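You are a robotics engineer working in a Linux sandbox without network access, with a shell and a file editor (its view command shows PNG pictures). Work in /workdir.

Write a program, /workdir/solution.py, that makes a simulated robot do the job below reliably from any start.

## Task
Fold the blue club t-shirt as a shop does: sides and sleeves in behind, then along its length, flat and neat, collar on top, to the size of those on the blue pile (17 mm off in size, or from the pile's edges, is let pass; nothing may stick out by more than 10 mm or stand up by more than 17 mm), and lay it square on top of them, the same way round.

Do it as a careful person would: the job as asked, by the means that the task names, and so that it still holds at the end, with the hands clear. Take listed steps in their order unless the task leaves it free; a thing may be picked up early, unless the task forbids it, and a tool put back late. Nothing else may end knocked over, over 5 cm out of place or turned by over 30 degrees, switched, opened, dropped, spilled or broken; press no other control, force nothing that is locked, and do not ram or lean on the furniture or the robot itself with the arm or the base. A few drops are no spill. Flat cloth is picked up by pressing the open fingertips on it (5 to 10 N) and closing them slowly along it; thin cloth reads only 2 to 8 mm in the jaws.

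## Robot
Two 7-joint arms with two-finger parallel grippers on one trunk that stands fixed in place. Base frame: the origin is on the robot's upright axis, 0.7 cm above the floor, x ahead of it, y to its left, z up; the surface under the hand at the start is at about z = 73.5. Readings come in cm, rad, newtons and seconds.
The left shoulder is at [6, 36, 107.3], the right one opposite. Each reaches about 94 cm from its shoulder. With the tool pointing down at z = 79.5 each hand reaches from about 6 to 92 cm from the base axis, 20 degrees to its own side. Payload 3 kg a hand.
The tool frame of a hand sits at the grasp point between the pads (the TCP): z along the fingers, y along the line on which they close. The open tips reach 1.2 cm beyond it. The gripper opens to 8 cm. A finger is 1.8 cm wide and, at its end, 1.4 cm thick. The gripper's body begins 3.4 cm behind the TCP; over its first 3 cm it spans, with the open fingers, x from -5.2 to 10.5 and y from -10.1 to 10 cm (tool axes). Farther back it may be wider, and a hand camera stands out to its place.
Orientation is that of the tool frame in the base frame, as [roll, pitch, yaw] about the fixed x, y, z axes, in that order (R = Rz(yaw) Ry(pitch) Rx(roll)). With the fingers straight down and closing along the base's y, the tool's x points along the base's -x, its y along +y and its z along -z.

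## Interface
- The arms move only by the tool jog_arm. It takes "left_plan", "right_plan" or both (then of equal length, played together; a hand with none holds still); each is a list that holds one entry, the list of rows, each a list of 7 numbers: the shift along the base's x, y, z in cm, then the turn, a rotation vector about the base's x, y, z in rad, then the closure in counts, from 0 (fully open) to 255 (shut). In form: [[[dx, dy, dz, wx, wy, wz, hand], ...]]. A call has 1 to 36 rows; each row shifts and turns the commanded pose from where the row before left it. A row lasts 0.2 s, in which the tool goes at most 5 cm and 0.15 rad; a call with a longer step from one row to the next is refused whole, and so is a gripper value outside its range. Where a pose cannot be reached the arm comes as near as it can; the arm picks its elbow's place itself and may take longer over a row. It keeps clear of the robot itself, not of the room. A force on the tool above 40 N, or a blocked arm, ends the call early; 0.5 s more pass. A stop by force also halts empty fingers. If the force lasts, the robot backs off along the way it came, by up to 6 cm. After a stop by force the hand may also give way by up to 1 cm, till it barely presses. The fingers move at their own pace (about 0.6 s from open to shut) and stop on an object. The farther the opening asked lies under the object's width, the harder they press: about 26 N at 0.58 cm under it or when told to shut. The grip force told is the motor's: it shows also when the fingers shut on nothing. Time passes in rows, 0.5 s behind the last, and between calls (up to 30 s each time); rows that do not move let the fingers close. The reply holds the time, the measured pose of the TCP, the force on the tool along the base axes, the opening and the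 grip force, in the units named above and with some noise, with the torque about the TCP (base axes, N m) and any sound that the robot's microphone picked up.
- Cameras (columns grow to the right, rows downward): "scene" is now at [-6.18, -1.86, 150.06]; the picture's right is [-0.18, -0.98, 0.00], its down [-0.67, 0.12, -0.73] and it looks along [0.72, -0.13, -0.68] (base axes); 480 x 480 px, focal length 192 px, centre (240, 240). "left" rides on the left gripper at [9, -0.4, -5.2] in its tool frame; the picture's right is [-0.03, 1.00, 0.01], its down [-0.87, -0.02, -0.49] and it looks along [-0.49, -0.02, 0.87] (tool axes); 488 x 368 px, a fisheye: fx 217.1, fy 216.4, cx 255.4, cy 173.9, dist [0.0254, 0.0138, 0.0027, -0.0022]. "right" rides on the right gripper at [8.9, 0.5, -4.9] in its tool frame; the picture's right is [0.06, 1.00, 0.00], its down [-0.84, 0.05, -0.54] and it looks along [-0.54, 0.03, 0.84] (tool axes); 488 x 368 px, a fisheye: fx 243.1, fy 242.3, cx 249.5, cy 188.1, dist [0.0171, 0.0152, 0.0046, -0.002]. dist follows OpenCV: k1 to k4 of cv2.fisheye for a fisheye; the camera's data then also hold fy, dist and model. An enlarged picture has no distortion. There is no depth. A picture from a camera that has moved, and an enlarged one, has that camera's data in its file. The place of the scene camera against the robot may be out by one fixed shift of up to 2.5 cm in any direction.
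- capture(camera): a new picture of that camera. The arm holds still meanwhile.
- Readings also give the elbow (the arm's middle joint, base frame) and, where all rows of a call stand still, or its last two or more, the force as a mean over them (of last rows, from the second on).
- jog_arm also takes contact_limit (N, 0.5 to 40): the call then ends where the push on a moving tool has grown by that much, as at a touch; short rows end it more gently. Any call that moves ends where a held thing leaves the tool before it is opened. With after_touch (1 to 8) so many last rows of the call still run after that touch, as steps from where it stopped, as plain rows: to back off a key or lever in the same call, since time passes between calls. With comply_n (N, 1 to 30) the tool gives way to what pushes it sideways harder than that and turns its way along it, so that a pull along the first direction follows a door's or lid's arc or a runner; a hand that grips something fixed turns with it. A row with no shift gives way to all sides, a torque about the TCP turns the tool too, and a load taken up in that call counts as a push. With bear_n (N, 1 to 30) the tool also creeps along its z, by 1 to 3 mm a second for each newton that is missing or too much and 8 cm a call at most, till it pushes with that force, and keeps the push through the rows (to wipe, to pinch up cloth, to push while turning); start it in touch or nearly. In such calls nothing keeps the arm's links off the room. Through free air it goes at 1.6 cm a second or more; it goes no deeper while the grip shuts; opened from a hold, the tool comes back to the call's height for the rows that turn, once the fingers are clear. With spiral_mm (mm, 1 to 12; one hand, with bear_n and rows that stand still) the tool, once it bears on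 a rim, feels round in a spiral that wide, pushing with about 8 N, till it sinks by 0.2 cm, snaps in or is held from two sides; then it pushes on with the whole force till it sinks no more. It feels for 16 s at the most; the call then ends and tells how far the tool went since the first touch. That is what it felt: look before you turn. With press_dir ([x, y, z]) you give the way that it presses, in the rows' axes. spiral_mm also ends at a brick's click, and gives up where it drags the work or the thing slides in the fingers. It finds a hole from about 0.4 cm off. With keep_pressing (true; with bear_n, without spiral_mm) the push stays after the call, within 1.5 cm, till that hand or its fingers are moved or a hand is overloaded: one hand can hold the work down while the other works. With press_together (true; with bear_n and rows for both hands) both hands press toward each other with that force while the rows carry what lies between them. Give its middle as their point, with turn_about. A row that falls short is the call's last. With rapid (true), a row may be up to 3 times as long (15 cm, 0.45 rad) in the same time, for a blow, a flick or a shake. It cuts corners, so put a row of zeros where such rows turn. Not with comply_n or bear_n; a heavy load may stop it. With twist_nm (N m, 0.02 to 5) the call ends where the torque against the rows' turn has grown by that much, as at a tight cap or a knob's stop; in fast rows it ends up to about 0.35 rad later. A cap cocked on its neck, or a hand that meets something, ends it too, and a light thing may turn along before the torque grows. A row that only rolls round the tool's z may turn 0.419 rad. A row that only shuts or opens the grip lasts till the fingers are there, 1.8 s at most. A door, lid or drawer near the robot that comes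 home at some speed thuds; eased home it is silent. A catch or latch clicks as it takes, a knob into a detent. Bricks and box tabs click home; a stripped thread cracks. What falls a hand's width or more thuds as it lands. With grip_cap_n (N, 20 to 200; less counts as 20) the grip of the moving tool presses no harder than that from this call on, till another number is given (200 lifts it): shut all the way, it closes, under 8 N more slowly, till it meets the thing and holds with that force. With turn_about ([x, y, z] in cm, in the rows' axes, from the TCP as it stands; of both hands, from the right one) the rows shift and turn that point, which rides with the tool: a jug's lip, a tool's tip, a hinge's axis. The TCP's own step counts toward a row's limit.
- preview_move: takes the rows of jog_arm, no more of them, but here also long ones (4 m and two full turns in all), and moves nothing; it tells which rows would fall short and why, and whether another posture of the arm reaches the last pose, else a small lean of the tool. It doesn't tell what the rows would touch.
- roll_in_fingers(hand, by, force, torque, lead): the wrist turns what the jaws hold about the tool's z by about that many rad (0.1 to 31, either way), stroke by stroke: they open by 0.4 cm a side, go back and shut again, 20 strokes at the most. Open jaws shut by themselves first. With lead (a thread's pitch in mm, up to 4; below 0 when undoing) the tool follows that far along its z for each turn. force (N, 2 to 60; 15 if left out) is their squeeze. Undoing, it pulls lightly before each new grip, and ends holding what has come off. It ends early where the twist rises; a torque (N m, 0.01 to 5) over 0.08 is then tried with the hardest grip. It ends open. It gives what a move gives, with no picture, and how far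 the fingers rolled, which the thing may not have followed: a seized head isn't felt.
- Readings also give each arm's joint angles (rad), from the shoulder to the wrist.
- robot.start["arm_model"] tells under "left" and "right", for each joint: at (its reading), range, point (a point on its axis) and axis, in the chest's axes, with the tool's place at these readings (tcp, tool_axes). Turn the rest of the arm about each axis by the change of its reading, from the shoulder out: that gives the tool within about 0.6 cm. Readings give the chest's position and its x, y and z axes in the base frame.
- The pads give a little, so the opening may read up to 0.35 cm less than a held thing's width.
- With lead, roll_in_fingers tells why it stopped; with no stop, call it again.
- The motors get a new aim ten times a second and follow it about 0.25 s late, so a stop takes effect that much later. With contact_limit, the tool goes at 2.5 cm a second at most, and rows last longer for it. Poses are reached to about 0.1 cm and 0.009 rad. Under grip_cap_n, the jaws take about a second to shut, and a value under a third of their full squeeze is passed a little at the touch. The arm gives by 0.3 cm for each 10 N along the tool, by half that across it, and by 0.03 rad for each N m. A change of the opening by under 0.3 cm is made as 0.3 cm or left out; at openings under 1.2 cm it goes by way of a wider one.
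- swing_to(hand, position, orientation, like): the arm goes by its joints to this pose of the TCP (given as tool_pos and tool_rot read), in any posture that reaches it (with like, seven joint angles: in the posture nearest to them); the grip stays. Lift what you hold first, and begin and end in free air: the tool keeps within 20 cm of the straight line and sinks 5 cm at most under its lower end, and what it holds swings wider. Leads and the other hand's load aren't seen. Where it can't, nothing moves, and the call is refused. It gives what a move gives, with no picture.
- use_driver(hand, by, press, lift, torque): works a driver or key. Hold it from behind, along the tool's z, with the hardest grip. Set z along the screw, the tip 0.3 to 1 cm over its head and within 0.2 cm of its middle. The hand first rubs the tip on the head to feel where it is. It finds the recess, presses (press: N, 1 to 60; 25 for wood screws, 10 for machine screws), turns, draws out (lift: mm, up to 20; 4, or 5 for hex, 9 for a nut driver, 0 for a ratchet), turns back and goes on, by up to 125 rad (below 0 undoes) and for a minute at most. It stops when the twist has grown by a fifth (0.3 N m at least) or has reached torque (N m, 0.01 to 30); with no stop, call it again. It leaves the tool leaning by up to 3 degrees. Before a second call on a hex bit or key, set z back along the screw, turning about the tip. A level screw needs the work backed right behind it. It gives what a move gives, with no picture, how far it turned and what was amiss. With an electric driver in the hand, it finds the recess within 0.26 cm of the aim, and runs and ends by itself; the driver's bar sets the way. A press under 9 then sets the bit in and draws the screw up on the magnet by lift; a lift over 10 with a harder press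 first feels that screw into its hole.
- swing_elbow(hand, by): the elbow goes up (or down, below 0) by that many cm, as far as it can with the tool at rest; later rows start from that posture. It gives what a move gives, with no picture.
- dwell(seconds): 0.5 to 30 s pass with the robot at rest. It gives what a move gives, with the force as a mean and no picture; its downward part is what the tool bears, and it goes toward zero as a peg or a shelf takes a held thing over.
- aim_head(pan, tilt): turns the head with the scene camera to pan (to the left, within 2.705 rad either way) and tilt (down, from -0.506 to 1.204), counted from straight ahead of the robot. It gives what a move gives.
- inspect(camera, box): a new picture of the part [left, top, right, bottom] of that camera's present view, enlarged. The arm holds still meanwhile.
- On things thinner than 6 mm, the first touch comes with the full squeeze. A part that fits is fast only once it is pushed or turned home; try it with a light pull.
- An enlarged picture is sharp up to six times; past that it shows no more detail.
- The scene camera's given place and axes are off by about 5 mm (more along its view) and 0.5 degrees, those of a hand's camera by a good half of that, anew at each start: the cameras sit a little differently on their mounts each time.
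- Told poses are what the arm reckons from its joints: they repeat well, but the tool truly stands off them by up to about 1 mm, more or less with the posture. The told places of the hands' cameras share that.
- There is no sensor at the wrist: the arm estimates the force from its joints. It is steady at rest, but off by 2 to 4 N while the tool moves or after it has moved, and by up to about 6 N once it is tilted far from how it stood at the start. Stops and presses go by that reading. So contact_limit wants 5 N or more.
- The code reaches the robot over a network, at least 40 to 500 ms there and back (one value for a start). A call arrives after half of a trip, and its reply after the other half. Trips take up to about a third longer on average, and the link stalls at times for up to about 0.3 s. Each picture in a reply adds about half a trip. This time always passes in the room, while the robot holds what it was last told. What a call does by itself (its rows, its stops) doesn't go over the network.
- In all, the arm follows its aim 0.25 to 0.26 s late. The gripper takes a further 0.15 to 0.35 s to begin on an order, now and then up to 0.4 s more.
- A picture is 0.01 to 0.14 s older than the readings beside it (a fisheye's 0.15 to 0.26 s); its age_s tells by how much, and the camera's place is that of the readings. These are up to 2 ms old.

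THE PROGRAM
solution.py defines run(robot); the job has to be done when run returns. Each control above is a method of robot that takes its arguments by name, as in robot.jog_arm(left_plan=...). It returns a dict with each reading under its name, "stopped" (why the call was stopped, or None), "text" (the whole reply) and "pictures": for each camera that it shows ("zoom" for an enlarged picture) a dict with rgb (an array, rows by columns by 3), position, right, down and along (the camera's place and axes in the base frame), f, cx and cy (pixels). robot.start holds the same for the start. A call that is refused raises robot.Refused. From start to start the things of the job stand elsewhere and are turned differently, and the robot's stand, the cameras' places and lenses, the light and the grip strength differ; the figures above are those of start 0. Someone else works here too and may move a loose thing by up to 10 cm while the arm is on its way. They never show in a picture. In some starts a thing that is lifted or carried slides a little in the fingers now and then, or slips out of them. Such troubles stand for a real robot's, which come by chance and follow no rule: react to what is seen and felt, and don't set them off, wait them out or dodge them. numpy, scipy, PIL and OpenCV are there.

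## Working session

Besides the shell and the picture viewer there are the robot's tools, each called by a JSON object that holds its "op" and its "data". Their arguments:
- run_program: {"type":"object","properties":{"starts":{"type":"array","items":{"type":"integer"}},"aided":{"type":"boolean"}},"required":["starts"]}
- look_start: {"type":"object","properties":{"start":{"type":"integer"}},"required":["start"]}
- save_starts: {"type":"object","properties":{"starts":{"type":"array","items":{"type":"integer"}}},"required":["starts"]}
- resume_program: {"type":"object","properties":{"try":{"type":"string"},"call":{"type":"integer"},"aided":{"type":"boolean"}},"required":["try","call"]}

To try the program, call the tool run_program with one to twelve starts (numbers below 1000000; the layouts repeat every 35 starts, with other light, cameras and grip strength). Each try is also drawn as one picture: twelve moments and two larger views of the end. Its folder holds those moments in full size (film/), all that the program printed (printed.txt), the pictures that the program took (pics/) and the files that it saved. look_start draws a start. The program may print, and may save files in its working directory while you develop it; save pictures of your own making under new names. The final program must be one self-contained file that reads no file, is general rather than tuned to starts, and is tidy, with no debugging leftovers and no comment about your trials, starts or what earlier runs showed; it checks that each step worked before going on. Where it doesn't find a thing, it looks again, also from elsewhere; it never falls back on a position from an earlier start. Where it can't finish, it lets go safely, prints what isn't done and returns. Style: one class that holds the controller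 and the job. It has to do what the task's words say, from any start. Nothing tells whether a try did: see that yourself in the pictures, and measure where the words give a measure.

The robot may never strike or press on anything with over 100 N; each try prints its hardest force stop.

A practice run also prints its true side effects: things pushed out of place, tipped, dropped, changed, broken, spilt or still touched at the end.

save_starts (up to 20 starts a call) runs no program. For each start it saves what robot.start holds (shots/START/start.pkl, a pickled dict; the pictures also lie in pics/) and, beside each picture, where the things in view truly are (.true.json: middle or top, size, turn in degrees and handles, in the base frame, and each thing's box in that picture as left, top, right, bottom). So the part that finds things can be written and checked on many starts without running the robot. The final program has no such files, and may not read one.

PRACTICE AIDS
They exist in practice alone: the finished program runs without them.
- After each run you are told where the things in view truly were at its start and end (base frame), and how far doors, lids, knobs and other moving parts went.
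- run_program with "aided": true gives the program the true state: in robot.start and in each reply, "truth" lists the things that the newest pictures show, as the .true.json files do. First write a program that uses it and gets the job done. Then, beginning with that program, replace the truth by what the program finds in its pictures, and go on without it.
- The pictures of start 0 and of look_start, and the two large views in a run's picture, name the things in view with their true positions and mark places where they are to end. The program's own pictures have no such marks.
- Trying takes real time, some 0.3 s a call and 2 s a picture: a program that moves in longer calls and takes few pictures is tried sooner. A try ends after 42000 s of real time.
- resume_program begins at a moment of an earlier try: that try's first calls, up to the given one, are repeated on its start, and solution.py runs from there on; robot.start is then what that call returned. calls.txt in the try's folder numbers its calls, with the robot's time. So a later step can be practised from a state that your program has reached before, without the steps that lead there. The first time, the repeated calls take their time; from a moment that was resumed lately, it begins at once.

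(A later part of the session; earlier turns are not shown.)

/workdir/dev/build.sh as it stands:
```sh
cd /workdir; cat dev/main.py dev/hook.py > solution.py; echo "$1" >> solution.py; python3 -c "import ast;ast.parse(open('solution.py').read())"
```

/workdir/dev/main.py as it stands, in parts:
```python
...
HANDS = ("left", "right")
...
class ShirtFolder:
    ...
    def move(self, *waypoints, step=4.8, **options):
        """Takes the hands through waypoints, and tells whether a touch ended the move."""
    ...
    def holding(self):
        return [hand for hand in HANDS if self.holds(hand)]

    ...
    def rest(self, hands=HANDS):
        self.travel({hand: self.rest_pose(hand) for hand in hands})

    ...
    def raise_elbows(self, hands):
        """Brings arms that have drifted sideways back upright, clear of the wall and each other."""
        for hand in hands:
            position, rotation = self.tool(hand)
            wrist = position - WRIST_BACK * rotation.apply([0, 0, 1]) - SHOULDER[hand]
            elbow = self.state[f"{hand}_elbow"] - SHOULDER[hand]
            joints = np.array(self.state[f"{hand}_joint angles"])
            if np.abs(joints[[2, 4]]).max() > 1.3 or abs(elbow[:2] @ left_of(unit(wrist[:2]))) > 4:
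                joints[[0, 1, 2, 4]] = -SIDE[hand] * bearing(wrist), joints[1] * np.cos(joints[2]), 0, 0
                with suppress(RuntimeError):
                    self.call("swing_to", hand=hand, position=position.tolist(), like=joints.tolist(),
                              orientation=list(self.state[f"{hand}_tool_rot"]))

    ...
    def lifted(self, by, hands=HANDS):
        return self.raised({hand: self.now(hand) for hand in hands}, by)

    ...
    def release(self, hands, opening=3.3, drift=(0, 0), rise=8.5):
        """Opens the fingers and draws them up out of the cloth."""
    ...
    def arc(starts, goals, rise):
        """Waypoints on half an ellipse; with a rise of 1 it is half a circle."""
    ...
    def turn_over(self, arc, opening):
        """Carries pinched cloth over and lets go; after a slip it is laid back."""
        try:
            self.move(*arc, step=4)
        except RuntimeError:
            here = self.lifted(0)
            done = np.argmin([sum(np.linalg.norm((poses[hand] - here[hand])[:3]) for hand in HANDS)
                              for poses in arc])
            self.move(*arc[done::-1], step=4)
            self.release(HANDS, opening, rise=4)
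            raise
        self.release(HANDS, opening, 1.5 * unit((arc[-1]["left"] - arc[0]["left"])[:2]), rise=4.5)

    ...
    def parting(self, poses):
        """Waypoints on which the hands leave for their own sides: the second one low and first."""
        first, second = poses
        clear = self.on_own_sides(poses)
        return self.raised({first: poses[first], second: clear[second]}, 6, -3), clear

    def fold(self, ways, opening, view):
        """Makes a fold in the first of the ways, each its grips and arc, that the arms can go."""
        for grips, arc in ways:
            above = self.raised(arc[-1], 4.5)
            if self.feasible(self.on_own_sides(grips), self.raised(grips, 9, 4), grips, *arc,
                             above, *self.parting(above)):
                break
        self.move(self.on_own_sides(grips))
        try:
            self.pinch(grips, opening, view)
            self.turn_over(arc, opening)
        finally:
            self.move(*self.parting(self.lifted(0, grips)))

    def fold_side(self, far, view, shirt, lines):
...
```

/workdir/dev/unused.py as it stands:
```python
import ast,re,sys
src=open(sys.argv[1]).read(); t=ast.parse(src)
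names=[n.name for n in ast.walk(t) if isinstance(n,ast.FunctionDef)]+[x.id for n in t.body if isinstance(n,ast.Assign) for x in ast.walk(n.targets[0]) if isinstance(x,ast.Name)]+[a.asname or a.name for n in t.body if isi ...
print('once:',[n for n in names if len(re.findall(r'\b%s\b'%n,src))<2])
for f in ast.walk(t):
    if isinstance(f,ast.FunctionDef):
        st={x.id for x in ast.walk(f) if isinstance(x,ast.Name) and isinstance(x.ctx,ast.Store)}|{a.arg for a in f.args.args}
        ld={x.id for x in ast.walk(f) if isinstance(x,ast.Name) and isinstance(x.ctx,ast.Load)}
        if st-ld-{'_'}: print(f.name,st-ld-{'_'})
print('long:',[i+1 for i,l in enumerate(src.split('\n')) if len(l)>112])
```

{"op": "run_program", "data": {"starts": [164,183,190,191,195], "aided": true}}

```text
start 164: the program ran to its end; ended at 71 s after 44 calls; force stops 0; side effects: club tee is still touched; picture: runs/067_start164/film.png
truly, at the start (base frame, cm): blue club t-shirt middle [61.7, 7.6, 76.7], its own corners (two of the hem, then the upper outer ends) [[63.5, 7.0, 74.2], [60.0, 12.6, 74.3], [57.7, 16.2, 74.7], [68.5, 0.4, 74.2]], the middle of its top edge [61.4, 19.1, 74.3], 24% lying open; folded club t-shirt middle [59.1, -38.9, 77.1]; pink leader spool middle [65.9, 44.0, 76.0], turned -120.0 degrees; folded club t-shirt middle [59.1, -39.8, 75.1]; red spare spool middle [57.0, 48.1, 76.0], turned -117.0 degrees; blue washer tub middle [46.9, 48.0, 76.1], turned -77.0 degrees; green cleaner bottle middle [74.4, 43.4, 78.7], turned -99.0 degrees; yellow grease jar middle [56.3, 56.3, 76.1], turned -80.0 degrees; purple wax stick middle [63.8, 57.0, 76.9], turned -110.0 degrees
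truly, at the end (base frame, cm): blue club t-shirt middle [54.3, -12.4, 80.3], its own corners (two of the hem, then the upper outer ends) [[53.6, -17.2, 74.3], [45.7, 5.5, 74.5], [63.1, 2.0, 74.2], [52.3, -23.9, 94.1]], the middle of its top edge [58.1, -21.9, 75.6], 38% lying open; folded club t-shirt middle [59.1, -38.9, 77.1]; folded club t-shirt middle [59.1, -39.8, 75.1]; pink leader spool middle [65.9, 44.0, 76.0], turned -120.0 degrees

start 183: the program ran to its end; ended at 69 s after 44 calls; force stops 0; side effects: club tee is still touched; picture: runs/067_start183/film.png
truly, at the start (base frame, cm): blue club t-shirt middle [67.6, 1.5, 77.2], its own corners (two of the hem, then the upper outer ends) [[69.2, 0.4, 74.7], [67.3, 6.8, 74.8], [66.0, 10.8, 75.2], [72.3, -7.2, 74.7]], the middle of its top edge [70.3, 12.7, 74.8], 24% lying open; blue washer tub middle [51.7, 39.2, 76.6], turned -142.0 degrees; red spare spool middle [58.4, 44.2, 76.5], turned -134.0 degrees; pink leader spool middle [72.9, 41.0, 76.5], turned -106.0 degrees; green cleaner bottle middle [82.7, 40.4, 79.2], turned -44.0 degrees; yellow grease jar middle [58.4, 50.7, 76.6], turned -78.0 degrees; orange bearing carton middle [50.5, 48.9, 76.7], turned -54.0 degrees; folded club t-shirt middle [66.7, -35.8, 77.6]; purple wax stick middle [66.0, 52.2, 77.4], turned -149.0 degrees; folded club t-shirt middle [66.5, -36.5, 75.6]; amber oil dropper middle [73.2, 55.8, 78.8], turned -122.0 degrees; white swab tube middle [79.8, 55.6, 78.2], turned -131.0 degrees
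truly, at the end (base frame, cm): blue club t-shirt middle [60.8, -9.1, 81.2], its own corners (two of the hem, then the upper outer ends) [[59.8, -14.6, 74.8], [56.4, 10.7, 74.8], [66.2, 9.1, 75.1], [60.5, -21.9, 95.3]], the middle of its top edge [64.6, -14.2, 77.0], 33% lying open; folded club t-shirt middle [66.7, -35.8, 77.6]; folded club t-shirt middle [66.5, -36.5, 75.6]; pink leader spool middle [72.9, 41.0, 76.5], turned -106.0 degrees; blue washer tub middle [51.7, 39.2, 76.6], turned -142.0 degrees; green cleaner bottle middle [82.7, 40.4, 79.2], turned -44.0 degrees; red spare spool middle [58.4, 44.2, 76.5], turned -134.0 degrees; yellow grease jar middle [58.4, 50.7, 76.6], turned -78.0 degrees; orange bearing carton middle [50.5, 48.9, 76.7], turned -54.0 degrees; purple wax stick middle [66.0, 52.2, 77.4], turned -149.0 degrees

start 190: the program ran to its end; ended at 74 s after 48 calls; force stops 0; side effects: club tee is still touched; picture: runs/067_start190/film.png
truly, at the start (base frame, cm): blue club t-shirt middle [57.1, -1.8, 77.1], its own corners (two of the hem, then the upper outer ends) [[58.8, -2.7, 74.6], [56.4, 3.5, 74.6], [54.8, 7.4, 75.0], [62.4, -10.1, 74.6]], the middle of its top edge [59.0, 9.6, 74.6], 24% lying open; folded club t-shirt middle [69.3, -31.5, 77.5]; folded club t-shirt middle [68.5, -31.7, 75.5]; pink leader spool middle [54.3, 46.6, 76.4], turned -91.0 degrees; green cleaner bottle middle [68.9, 49.1, 79.1], turned -149.0 degrees; blue washer tub middle [37.7, 45.9, 76.5], turned -68.0 degrees; red spare spool middle [47.4, 52.8, 76.4], turned -111.0 degrees; white swab tube middle [63.7, 56.0, 78.1], turned -60.0 degrees
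truly, at the end (base frame, cm): blue club t-shirt middle [54.9, -4.3, 81.1], its own corners (two of the hem, then the upper outer ends) [[54.3, -8.9, 74.7], [46.6, 12.5, 74.7], [59.3, 13.1, 75.4], [54.8, -17.4, 94.7]], the middle of its top edge [58.7, -10.6, 76.5], 32% lying open; folded club t-shirt middle [69.3, -31.5, 77.5]; folded club t-shirt middle [68.5, -31.7, 75.5]; pink leader spool middle [54.3, 46.6, 76.4], turned -91.0 degrees; green cleaner bottle middle [68.9, 49.1, 79.1], turned -149.0 degrees; blue washer tub middle [37.7, 45.9, 76.5], turned -68.0 degrees; red spare spool middle [47.4, 52.8, 76.4], turned -111.0 degrees; white swab tube middle [63.7, 56.0, 78.1], turned -60.0 degrees

start 191: the program ran to its end; ended at 72 s after 45 calls; force stops 0; side effects: club tee is still touched; picture: runs/067_start191/film.png
truly, at the start (base frame, cm): blue club t-shirt middle [57.3, -0.5, 77.5], its own corners (two of the hem, then the upper outer ends) [[58.8, -1.7, 75.1], [57.3, 4.9, 75.1], [56.4, 9.0, 75.5], [61.3, -9.5, 75.0]], the middle of its top edge [60.8, 10.5, 75.1], 24% lying open; folded club t-shirt middle [61.7, -35.1, 77.9]; folded club t-shirt middle [60.9, -35.1, 75.9]; pink leader spool middle [48.3, 46.2, 76.9], turned -55.0 degrees; green cleaner bottle middle [55.0, 51.7, 79.6], turned -121.0 degrees; red spare spool middle [40.7, 43.9, 76.9], turned -71.0 degrees
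truly, at the end (base frame, cm): blue club t-shirt middle [55.9, -8.5, 81.8], its own corners (two of the hem, then the upper outer ends) [[54.8, -9.5, 75.1], [49.2, 9.2, 75.5], [58.2, 9.1, 75.0], [56.3, -20.9, 95.4]], the middle of its top edge [64.3, -13.1, 77.7], 37% lying open; folded club t-shirt middle [61.7, -35.1, 77.9]; folded club t-shirt middle [60.9, -35.1, 75.9]; pink leader spool middle [48.3, 46.2, 76.9], turned -55.0 degrees; red spare spool middle [40.7, 43.9, 76.9], turned -71.0 degrees; green cleaner bottle middle [55.0, 51.7, 79.6], turned -121.0 degrees

start 195: the program ran to its end; ended at 77 s after 48 calls; force stops 0; side effects: club tee is still touched; picture: runs/067_start195/film.png
truly, at the start (base frame, cm): blue club t-shirt middle [49.6, -3.4, 76.8], its own corners (two of the hem, then the upper outer ends) [[51.5, -3.9, 74.3], [47.6, 1.5, 74.3], [45.2, 5.0, 74.7], [56.8, -10.2, 74.3]], the middle of its top edge [48.7, 8.1, 74.3], 24% lying open; folded club t-shirt middle [54.5, -38.9, 77.2]; folded club t-shirt middle [54.4, -39.7, 75.2]; pink leader spool middle [59.1, 42.8, 76.1], turned -134.0 degrees
truly, at the end (base frame, cm): blue club t-shirt middle [53.1, -11.8, 80.8], its own corners (two of the hem, then the upper outer ends) [[50.8, -18.1, 74.4], [47.1, 5.9, 74.4], [58.5, 6.0, 74.3], [52.6, -24.5, 94.5]], the middle of its top edge [55.9, -17.8, 76.4], 30% lying open; folded club t-shirt middle [54.5, -38.9, 77.2]; folded club t-shirt middle [54.4, -39.7, 75.2]; pink leader spool middle [59.1, 42.8, 76.1], turned -134.0 degrees; green cleaner bottle middle [70.2, 47.3, 78.8], turned -68.0 degrees
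```

```bash
cd /workdir && grep -h "pinch\|MISS" runs/067_start*/log.txt | cut -c1-100; for s in 164 183; do grep -h pinch runs/065_start$s/log.txt | head -2| cut -c1-100; done;  for s in 190 191 195; do grep -h pinch runs/066_start$s/log.txt | head -2| cut -c1-100; done; grep -h -B3 -A3 "setback" runs/066_start193/log.txt | cut -c1-170
```

```text
    pinch 35 diff 0.11 r [70.8 -0.9  1.2] lean0.00 F8 w0.29 dt 10.8
    pinch 42  l [65.7  1.   1.5] lean0.00 F6 w0.24 dt 6.7
    pinch 35 diff 0.06 r [73.6 -8.7  1.2] lean0.00 F8 w0.38 dt 8.6
    pinch 42  l [66.1  8.8  1.3] lean0.01 F6 w0.42 dt 9.8
    pinch 39 diff 0.07 r [ 64.1 -11.8   1.2] lean0.00 F6 w0.40 dt 10.3
    pinch 46  l [59.5 11.3  1.4] lean0.01 F5 w0.38 dt 7.1
    pinch 36 diff 0.11 r [ 63.  -11.6   1.2] lean0.00 F6 w0.34 dt 10.8
    pinch 43  l [58.4  7.8  1.4] lean0.01 F6 w0.33 dt 7.5
    pinch 39 diff 0.06 r [ 58.7 -11.2   1.3] lean0.01 F6 w0.43 dt 10.3
    pinch 46  l [58.5  5.1  1.4] lean0.00 F5 w0.31 dt 6.7
    pinch 36 diff 0.10 r [70.6 -1.3  1.2] lean0.00 F-1 w0.31 dt 9.7
    pinch 43  l [65.6  3.5  1.5] lean0.00 F5 w0.31 dt 5.6
    pinch 36 diff 0.06 r [73.7 -8.8  1.2] lean0.00 F-1 w0.38 dt 9.5
    pinch 43  l [69.8  7.8  1.4] lean0.00 F4 w0.34 dt 6.7
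    pinch 40 diff 0.07 r [ 64.1 -11.9   1.2] lean0.00 F1 w0.40 dt 10.4
    pinch 47  l [62.6 11.5  1.4] lean0.00 F5 w0.36 dt 6.1
    pinch 37 diff 0.11 r [ 63.4 -11.6   1.2] lean0.00 F-1 w0.33 dt 12.4
    pinch 44  l [63.2  4.1  1.5] lean0.01 F5 w0.48 dt 10.4
    pinch 40 diff 0.06 r [ 58.6 -11.3   1.2] lean0.01 F0 w0.43 dt 10.5
    pinch 47  l [58.7  2.2  1.7] lean0.01 F8 w0.70 dt 11.2
fold_side n158 t291 real1586 left
    pinch 166 diff 0.03 l [72.7 19.2  1.4] lean0.01 F5 w0.28 r [40.8 15.3  1.5] lean0.01 F5 w0.30 dt 10.0
      > 170 jog_arm right hand : row 4 (row 4: the arm would meet the other arm; short by 2.6 cm and 0.035 rad)
The side fold had a setback: a pose was out of reach.
      swing 172 left [ 0.2  0.7  0.4  1.6 -0.5  1.1 -2. ]
    look 177 c[58.5 -1.1] a-7.7 L42.8 W17.8 area 769 flat/sl 0 0.456 0.536 off -1.1 open None 
fold_length n177 t326 real1733
```

```bash
cd /workdir && cp dev/main.py dev/main_068.py && cp dev/main.py solution.py && python3 dev/unused.py solution.py; grep -n "open(\|pickle\|truth" solution.py; md5sum solution.py
```

```text
once: ['__init__']
long: []
7e326aa17f74a1e36eb6570af7a594f9  solution.py
```

{"op": "run_program", "data": {"starts": [197,198,199,200,201,202,203,204,205,206,207,208]}}

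```text
start 197: the simulator could not run this start; take another

start 198: the simulator could not run this start; take another

start 199: the program ran to its end; ended at 418 s after 240 calls; force stops 0; side effects: none; picture: runs/068_start199/film.png
truly, at the start (base frame, cm): blue club t-shirt middle [61.7, 7.6, 76.7], its own corners (two of the hem, then the upper outer ends) [[63.5, 7.0, 74.2], [60.0, 12.6, 74.3], [57.7, 16.2, 74.7], [68.5, 0.4, 74.2]], the middle of its top edge [61.4, 19.1, 74.3], 24% lying open; blue washer tub middle [46.9, 48.0, 76.1], turned -77.0 degrees; folded club t-shirt middle [59.1, -39.0, 77.1]; red spare spool middle [57.1, 48.1, 76.0], turned -117.0 degrees; pink leader spool middle [65.9, 44.0, 76.0], turned -120.0 degrees; folded club t-shirt middle [59.1, -39.8, 75.1]; green cleaner bottle middle [74.4, 43.4, 78.7], turned -99.0 degrees; yellow grease jar middle [56.3, 56.3, 76.1], turned -80.0 degrees; purple wax stick middle [63.8, 57.0, 76.9], turned -110.0 degrees; orange bearing carton middle [49.3, 63.2, 76.2], turned -88.0 degrees
truly, at the end (base frame, cm): blue club t-shirt middle [57.9, -40.1, 78.5], its own corners (two of the hem, then the upper outer ends) [[62.7, -29.5, 78.3], [66.5, -35.6, 78.5], [56.7, -35.6, 78.3], [60.8, -43.5, 78.4]], the middle of its top edge [66.5, -31.6, 78.5], 29% lying open; folded club t-shirt middle [59.0, -39.0, 76.6]; pink leader spool middle [65.9, 44.0, 76.0], turned -120.0 degrees; red spare spool middle [57.1, 48.1, 76.0], turned -117.0 degrees; folded club t-shirt middle [59.1, -39.8, 75.0]; green cleaner bottle middle [74.4, 43.4, 78.7], turned -99.0 degrees; blue washer tub middle [46.9, 48.0, 76.1], turned -77.0 degrees; purple wax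 stick middle [63.8, 57.0, 76.9], turned -110.0 degrees; yellow grease jar middle [56.3, 56.3, 76.1], turned -80.0 degrees; amber oil dropper middle [68.2, 60.6, 78.3], turned -82.0 degrees; orange bearing carton middle [49.3, 63.2, 76.2], turned -88.0 degrees; white swab tube middle [78.7, 59.3, 77.7], turned -104.0 degrees
The shirt lies folded on the pile.

start 200: the simulator could not run this start; take another

start 201: the program ran to its end; ended at 484 s after 271 calls; force stops 1, the hardest at 40 N; side effects: none; picture: runs/068_start201/film.png
truly, at the start (base frame, cm): blue club t-shirt middle [56.1, -16.8, 76.6], its own corners (two of the hem, then the upper outer ends) [[57.3, -18.2, 74.2], [57.2, -11.6, 74.2], [57.1, -7.4, 74.6], [58.1, -26.4, 74.1]], the middle of its top edge [61.7, -6.8, 74.2], 24% lying open; folded club t-shirt middle [46.2, -44.2, 77.0]; folded club t-shirt middle [45.6, -44.8, 75.0]; pink leader spool middle [70.9, 27.8, 76.0], turned -60.0 degrees; white swab tube middle [72.7, 34.8, 77.7], turned -123.0 degrees; green cleaner bottle middle [80.2, 33.6, 78.7], turned -117.0 degrees; amber oil dropper middle [69.6, 39.1, 78.3], turned -124.0 degrees; red spare spool middle [58.8, 40.0, 76.0], turned -51.0 degrees; purple wax stick middle [64.8, 43.2, 76.9], turned -139.0 degrees; blue washer tub middle [46.4, 36.2, 76.1], turned -122.0 degrees; orange bearing carton middle [51.6, 41.9, 76.2], turned -59.0 degrees; yellow grease jar middle [59.5, 46.5, 76.1], turned -115.0 degrees
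truly, at the end (base frame, cm): blue club t-shirt middle [45.7, -44.3, 78.6], its own corners (two of the hem, then the upper outer ends) [[56.2, -42.7, 78.3], [54.2, -47.9, 78.5], [47.4, -40.1, 78.6], [46.1, -48.8, 78.6]], the middle of its top edge [56.2, -47.1, 78.2], 25% lying open; red spare spool middle [58.8, 40.0, 76.0], turned -51.0 degrees; folded club t-shirt middle [46.0, -44.2, 76.6]; white swab tube middle [72.7, 34.8, 77.7], turned -123.0 degrees; amber oil dropper middle [69.6, 39.1, 78.3], turned -124.0 degrees; blue washer tub middle [46.4, 36.2, 76.1], turned -122.0 degrees; pink leader spool middle [70.9, 27.8, 76.0], turned -60.0 degrees; purple wax stick middle [64.8, 43.2, 76.9], turned -139.0 degrees; orange bearing carton middle [51.6, 41.9, 76.2], turned -59.0 degrees; folded club t-shirt middle [45.6, -44.7, 74.9]; yellow grease jar middle [59.5, 46.5, 76.1], turned -115.0 degrees; green cleaner bottle middle [80.2, 33.6, 78.7], turned -117.0 degrees
The shirt lies folded on the pile.

start 202: the simulator could not run this start; take another

start 203: the simulator could not run this start; take another

start 204: the simulator could not run this start; take another

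start 205: the simulator could not run this start; take another

start 206: the simulator could not run this start; take another

start 207: the simulator could not run this start; take another

start 208: the simulator could not run this start; take another
```

```bash
cd /workdir; df -h /workdir /tmp | cat; free -g; du -sh runs; ls -d runs/068*; for r in runs/068*; do echo $r $(ls $r | tr '\n' ' ') $(ls $r/pics 2>/dev/null | wc -l); done
```

```text
Filesystem      Size  Used Avail Use% Mounted on
/dev/vda        252G   11G   72G  13% /
/dev/vda        252G   11G   72G  13% /
               total        used        free      shared  buff/cache   available
Mem:               3           0           3           0           0           3
Swap:              0           0           0
8.6G	runs
runs/068_start197
runs/068_start198
runs/068_start199
runs/068_start200
runs/068_start201
runs/068_start202
runs/068_start203
runs/068_start204
runs/068_start205
runs/068_start206
runs/068_start207
runs/068_start208
runs/068_start197 calls.txt film film.png pics printed.txt solution.py 86
runs/068_start198 pics printed.txt solution.py 88
runs/068_start199 calls.txt film film.png pics printed.txt solution.py 84
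runs/068_start200 pics printed.txt solution.py 78
runs/068_start201 calls.txt film film.png pics printed.txt solution.py 94
runs/068_start202 pics printed.txt solution.py 96
runs/068_start203 pics printed.txt solution.py 88
runs/068_start204 pics printed.txt solution.py 94
runs/068_start205 pics printed.txt solution.py 88
runs/068_start206 pics printed.txt solution.py 88
runs/068_start207 pics printed.txt solution.py 84
runs/068_start208 pics printed.txt solution.py 84
```

```bash
cd /workdir && for r in runs/068*; do echo "$r | $(cat $r/printed.txt | tr '\n' ' ') | $(ls -lt --time-style=+%H:%M:%S $r/pics | sed -n 2p | awk '{print $6,$7}')"; done; tail -3 runs/068_start197/calls.txt | cut -c1-150; ls -l --time-style=+%H:%M:%S runs/068_start197 runs/068_start199 runs/068_start201 | grep -v total | awk '{print $5,$6,$7}' | tr '\n' ';'
```

```text
runs/068_start197 | The shirt lies folded on the pile.  | 00:00:00 000_left.json
runs/068_start198 |  | 00:00:00 000_left.json
runs/068_start199 | The shirt lies folded on the pile.  | 00:00:00 000_left.json
runs/068_start200 |  | 00:00:00 000_left.json
runs/068_start201 | The shirt lies folded on the pile.  | 00:00:00 000_left.json
runs/068_start202 | The side fold had a setback: a pose was out of reach. Trying again: a side fold came out crooked.  | 00:00:00 000_left.json
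runs/068_start203 |  | 00:00:00 000_left.json
runs/068_start204 | The side fold had a setback: a pose was out of reach. The shirt lies folded on the pile.  | 00:00:00 000_left.json
runs/068_start205 |  | 00:00:00 000_left.json
runs/068_start206 |  | 00:00:00 000_left.json
runs/068_start207 |  | 00:00:00 000_left.json
runs/068_start208 |  | 00:00:00 000_left.json
243 470.4 s jog_arm
244 471.5 s jog_arm
245 473.6 s jog_arm
  ;4671 00:00:00 calls.txt;4096 19:57:07 film;957767 00:00:00 film.png;4096 19:56:33 pics;35 19:56:34 printed.txt;71808 18:45:07 solution.py;  ;  ;4569 00:00:00 calls.txt;4096 19:50:43 film;1001060 00:00:00 film.png;4096 19:50:06 pics;35 19:50:07 printed.txt;71808 18:44:56 solution.py;  ;  ;5179 00:00:00 calls.txt;4096 19:56:29 film;963208 00:00:00 film.png;4096 19:55:45 pics;35 19:55:46 printed.txt;71808 18:44:56 solution.py;
```

```bash
cd /workdir && ls runs/068_start202/pics/*.png | tail -24 | xargs -n1 basename | tr '\n' ' '; python3 - <<'E'
import cv2,glob,numpy as np
fs=sorted(glob.glob('runs/068_start202/pics/*.png'))[-20:]
ims=[]
for f in fs:
    im=cv2.resize(cv2.imread(f),(300,226),interpolation=cv2.INTER_AREA); cv2.putText(im,f.split('/')[-1][:5],(3,20),0,.6,(0,0,255),2); ims.append(im)
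cv2.imwrite('/tmp/m.png',np.vstack([np.hstack(ims[i:i+5]) for i in range(0,20,5)]))
E
```

```text
155_right.png 164_right.png 169_right.png 176_right.png 181_right.png 184_right.png 187_right.png 191_right.png 194_right.png 201_right.png 212_right.png 215_right.png 228_right.png 231_right.png 234_right.png 237_right.png 240_right.png 245_right.png 253_left.png 265_right.png 268_right.png 274_left.png 288_right.png 293_left.png 
```

View /tmp/m.png

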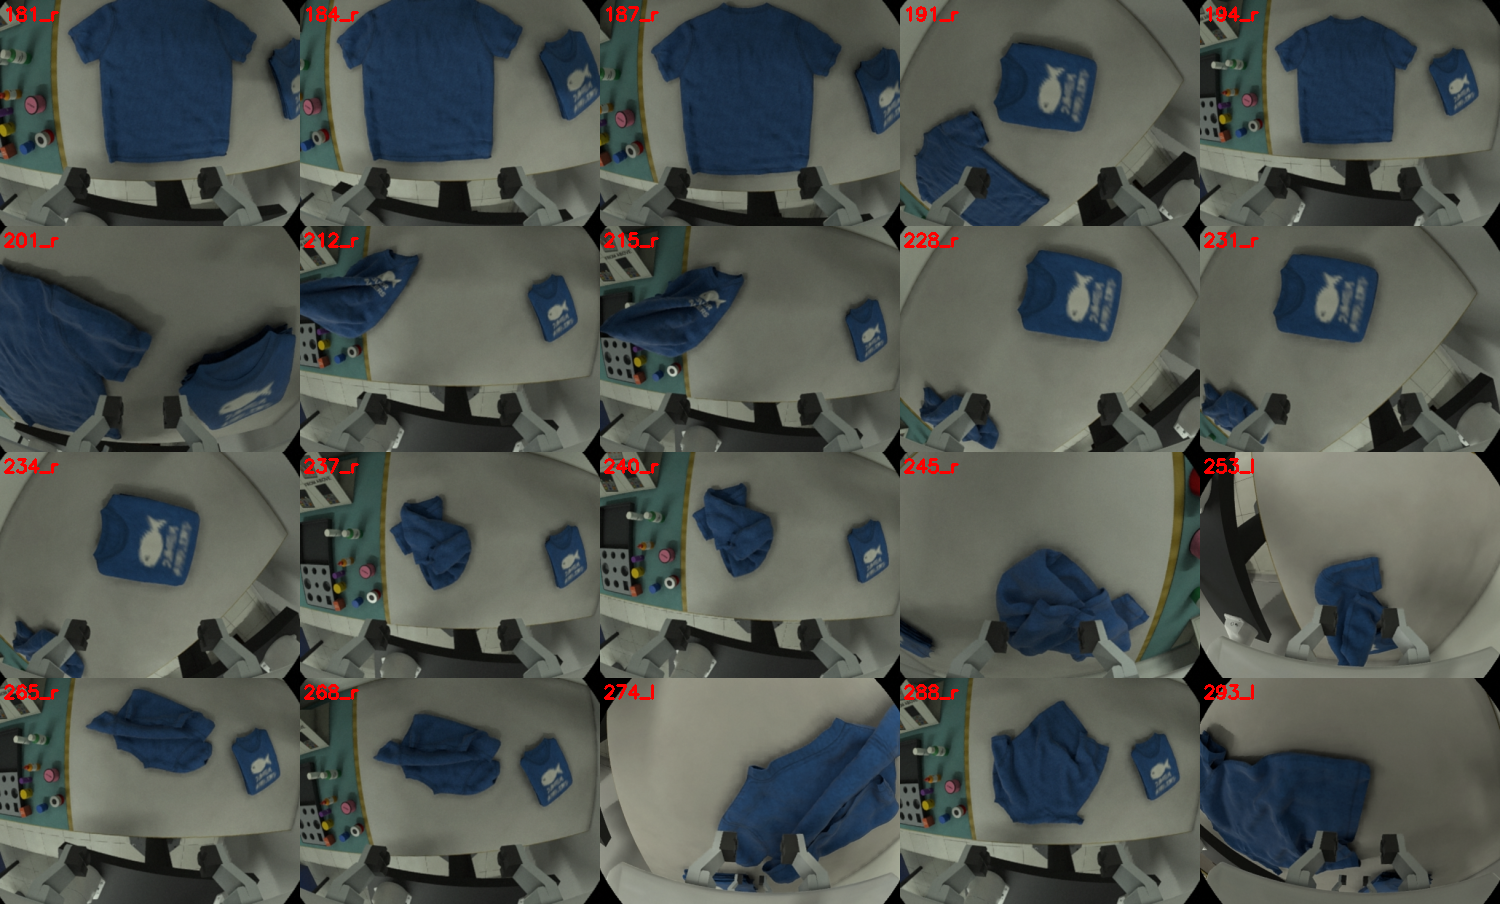

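```bash
cd /workdir && cat > /tmp/p.py <<'E'
exec(open('dev/p.py').read())
rep('''            self.move(*arc[done::-1], step=4)
            self.release''','''            with suppress(RuntimeError):
                self.move(*arc[done::-1], step=4)
            self.release''')
save()
E
python3 /tmp/p.py; sh dev/build.sh "Dev.STOP_AT='fold_length'; Dev.LIMIT=450"
```

```text
(no output)
```

{"op": "run_program", "data": {"starts": [202,204], "aided": true}}

```text
start 202: the program ran to its end; ended at 338 s after 165 calls; force stops 0; side effects: none; picture: runs/069_start202/film.png
truly, at the start (base frame, cm): blue club t-shirt middle [54.8, 15.2, 75.9], its own corners (two of the hem, then the upper outer ends) [[56.6, 14.8, 73.5], [52.4, 19.9, 73.5], [49.7, 23.2, 73.9], [62.4, 8.9, 73.4]], the middle of its top edge [53.0, 26.5, 73.5], 24% lying open; folded club t-shirt middle [69.2, -18.7, 76.3]; folded club t-shirt middle [69.1, -19.5, 74.3]; red spare spool middle [38.0, 49.6, 75.2], turned -137.0 degrees; pink leader spool middle [46.9, 53.1, 75.2], turned -106.0 degrees; green cleaner bottle middle [59.1, 59.5, 77.9], turned -21.0 degrees; blue washer tub middle [33.2, 56.5, 75.3], turned -53.0 degrees; amber oil dropper middle [48.5, 61.7, 77.5], turned -86.0 degrees
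truly, at the end (base frame, cm): blue club t-shirt middle [60.1, 19.9, 74.1], its own corners (two of the hem, then the upper outer ends) [[40.3, 14.3, 76.2], [38.1, 18.9, 75.2], [71.4, 17.4, 75.0], [69.4, 25.8, 74.8]], the middle of its top edge [79.4, 23.6, 73.5], 52% lying open; green cleaner bottle middle [59.1, 59.5, 77.9], turned -21.0 degrees; amber oil dropper middle [48.5, 61.7, 77.5], turned -86.0 degrees; pink leader spool middle [46.9, 53.1, 75.2], turned -106.0 degrees; white swab tube middle [58.0, 69.2, 76.9], turned -56.0 degrees; purple wax stick middle [42.8, 65.3, 76.1], turned -100.0 degrees; red spare spool middle [38.0, 49.6, 75.2], turned -137.0 degrees; yellow grease jar middle [37.1, 65.3, 75.3], turned -95.0 degrees; blue washer tub middle [33.2, 56.5, 75.3], turned -53.0 degrees; orange bearing carton middle [29.2, 65.7, 75.4], turned -68.0 degrees

start 204: the program ran to its end; ended at 332 s after 189 calls; force stops 0; side effects: none; picture: runs/069_start204/film.png
truly, at the start (base frame, cm): blue club t-shirt middle [61.7, -9.0, 77.0], its own corners (two of the hem, then the upper outer ends) [[62.8, -10.5, 74.5], [63.1, -3.8, 74.5], [63.2, 0.4, 74.9], [63.2, -18.7, 74.5]], the middle of its top edge [67.9, 0.7, 74.5], 24% lying open; folded club t-shirt middle [60.6, -35.3, 77.4]; folded club t-shirt middle [59.8, -35.6, 75.4]; red spare spool middle [58.2, 38.8, 76.3], turned -57.0 degrees; blue washer tub middle [53.0, 44.5, 76.4], turned -61.0 degrees
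truly, at the end (base frame, cm): blue club t-shirt middle [59.5, 4.0, 75.2], its own corners (two of the hem, then the upper outer ends) [[38.1, 5.2, 75.9], [38.3, 7.4, 75.9], [69.8, -0.2, 76.0], [70.2, 6.2, 76.0]], the middle of its top edge [79.0, 2.1, 74.5], 51% lying open; red spare spool middle [58.2, 38.8, 76.3], turned -57.0 degrees; blue washer tub middle [53.0, 44.5, 76.4], turned -61.0 degrees; purple wax stick middle [62.7, 51.6, 77.2], turned -49.0 degrees; pink leader spool middle [69.1, 47.5, 76.3], turned -71.0 degrees; amber oil dropper middle [67.3, 54.3, 78.6], turned -109.0 degrees; yellow grease jar middle [51.8, 52.0, 76.4], turned -102.0 degrees; white swab tube middle [74.7, 52.1, 78.0], turned -74.0 degrees; green cleaner bottle middle [78.9, 45.3, 79.0], turned -138.0 degrees; orange bearing carton middle [48.2, 57.3, 76.5], turned -82.0 degrees
```

```bash
cd /workdir && for s in 202 204; do grep -h "table" runs/069_start$s/log.txt | cut -c1-80; sed -n '/^fold_side/,$p' runs/069_start$s/log.txt | grep -v truth| cut -c1-190; done; echo; for r in runs/05[457]_* runs/06[56]_*; do awk -v r=${r##*/} '/^[a-z_]+ n[0-9]/{st=$1" "$5} /jog_arm .*(row|short)/ && !/force|touch|contact/{print r, st, $0}' $r/log.txt | cut -c1-200; done | sed 's/  */ /g'
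```

```text
    table 73.38 yaw 10.8 near 34.3 mat 37.0 origin [38.5 16.5] pile c[ 69. -19.]
fold_side n124 t247 real628 right
      > 125 preview_move left hand would fall short: row 16 (row 16: the arm would meet the other arm; short by 17.8 cm and 0.209 rad)
      > 126 preview_move left hand would fall short: row 16 (row 16: the arm would meet the other arm; short by 18.5 cm and 0.349 rad)
    pinch 134 diff 0.06 r [75.2 -0.6  1.5] lean0.01 F7 w0.23 l [43.9  1.8  1.6] lean0.35 F6 w0.27 dt 15.5
      > 135 jog_arm left hand : row 16 (row 16: joint 6 at its end (1 is at the shoulder); short by 1.0 cm and 0.0 rad)
      > 136 jog_arm left hand : row 1 (row 1: joint 6 at its end (1 is at the shoulder); short by 0.6 cm and 0.0 rad)
The side fold had a setback: a pose was out of reach.
    look 142 c[58.8 22.7] a9.8 L43.1 W23.6 area 1082 flat/sl 0 0.757 0.470 off 2.1 open 0.74 top 3.1
fold_side n142 t284 real752 left
    pinch 150 diff 0.04 l [65.4 44.   1.4] lean0.01 F4 w0.23 r [37.5 28.9  1.5] lean0.01 F6 w0.35 dt 13.7
    look 163 c[59.2 19.6] a11.5 L43.1 W17.2 area 742 flat/sl 0 0.466 0.481 off -0.7 open 0.52 top 3.3
fold_length n163 t336 real896
STOP fold_length
end n163 t336 real896
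    table 74.37 yaw -10.0 near 32.9 mat 43.5 origin [38.5  9. ] pile c[ 60.3 -35
fold_side n143 t249 real690 right
    pinch 151 diff 0.09 r [ 67.9 -18.4   1.5] lean0.01 F5 w0.26 l [38.6 -8.3  1.4] lean0.00 F6 w0.32 dt 8.0
    look 164 c[59.2  7. ] a-4.8 L43.1 W24.1 area 1085 flat/sl 0 0.725 0.462 off 2.5 open 0.73 top 2.7
fold_side n164 t285 real772 left
    pinch 172 diff 0.10 l [71.7 25.3  1.4] lean0.01 F2 w0.32 r [39.7 18.9  1.5] lean0.01 F7 w0.29 dt 9.3
      swing 183 left [-0.4  0.4  0.5  1.9 -0.3  0.9 -1.4]
    look 187 c[58.9  4. ] a-4.7 L42.9 W17.3 area 751 flat/sl 0 0.488 0.469 off -0.6 open 0.51 top 2.9
fold_length n187 t331 real883
STOP fold_length
end n187 t331 real883

054_start132 fold_side right > 173 jog_arm left hand : row 17 (row 17: joint 6 at its end (1 is at the shoulder); short by 0.4 cm and 0.0 rad)
054_start132 fold_side right > 173 jog_arm stopped in row 18 (right hand): the arm was blocked; the commanded pose is now the measured one
055_start132 fold_side right > 174 jog_arm left hand : row 16 (row 16: joint 6 at its end (1 is at the shoulder); short by 0.7 cm and 0.0 rad)
065_start176 fold_side left > 168 jog_arm right hand : row 4 (row 4: the arm would meet the other arm; short by 4.1 cm and 0.052 rad)
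065_start182 fold_side left > 205 jog_arm left hand : row 9 (row 9: the arm would meet the other arm; short by 1.3 cm and 0.0 rad)
065_start182 fold_side left > 590 jog_arm left hand : row 9 (row 9: the arm would meet the other arm; short by 0.7 cm and 0.0 rad)
066_start193 fold_side left > 170 jog_arm right hand : row 4 (row 4: the arm would meet the other arm; short by 2.6 cm and 0.035 rad)
```

```bash
cd /workdir && cat > /tmp/p.py <<'E'
exec(open('dev/p.py').read())
rep('''lets go; after a slip it is laid back."""''','''lets go; after a slip or an early halt it is laid back."""''')
rep('''            with suppress(RuntimeError):
                self.move(*arc[done::-1], step=4)
            self.release(HANDS, opening, rise=4)
            raise
''','''            if done < len(arc) - 2 or len(self.holding()) < 2:
                with suppress(RuntimeError):
                    self.move(*arc[max(done - 1, 0)::-1], step=4)
                self.release(HANDS, opening, rise=4)
                raise
''')
rep('''        finally:
            self.move(*self.parting(self.lifted(0, grips)))
''','''        finally:
            self.withdraw(grips)
''')
rep('''    def fold(self, ways, opening, view):''','''    def withdraw(self, hands):
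        """Takes the hands away from a fold: upward, if the arms cannot pass each other."""
        try:
            self.move(*self.parting(self.lifted(0, hands)))
        except RuntimeError:
            self.rest()

    def fold(self, ways, opening, view):''')
save()
E
python3 /tmp/p.py; diff dev/main.py dev/main_068.py; cp dev/main.py dev/main_070.py; cp dev/main.py solution.py; python3 dev/unused.py solution.py; md5sum solution.py
```

```text
1052c1052
<         """Carries pinched cloth over and lets go; after a slip or an early halt it is laid back."""
---
>         """Carries pinched cloth over and lets go; after a slip it is laid back."""
1059,1063c1059,1061
<             if done < len(arc) - 2 or len(self.holding()) < 2:
<                 with suppress(RuntimeError):
<                     self.move(*arc[max(done - 1, 0)::-1], step=4)
<                 self.release(HANDS, opening, rise=4)
<                 raise
---
>             self.move(*arc[done::-1], step=4)
>             self.release(HANDS, opening, rise=4)
>             raise
1081,1087d1078
<     def withdraw(self, hands):
<         """Takes the hands away from a fold: upward, if the arms cannot pass each other."""
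<         try:
<             self.move(*self.parting(self.lifted(0, hands)))
<         except RuntimeError:
<             self.rest()
< 
1100c1091
<             self.withdraw(grips)
---
>             self.move(*self.parting(self.lifted(0, grips)))
once: ['__init__']
long: []
f53e98184bf5c6a59718093c21f54517  solution.py
```

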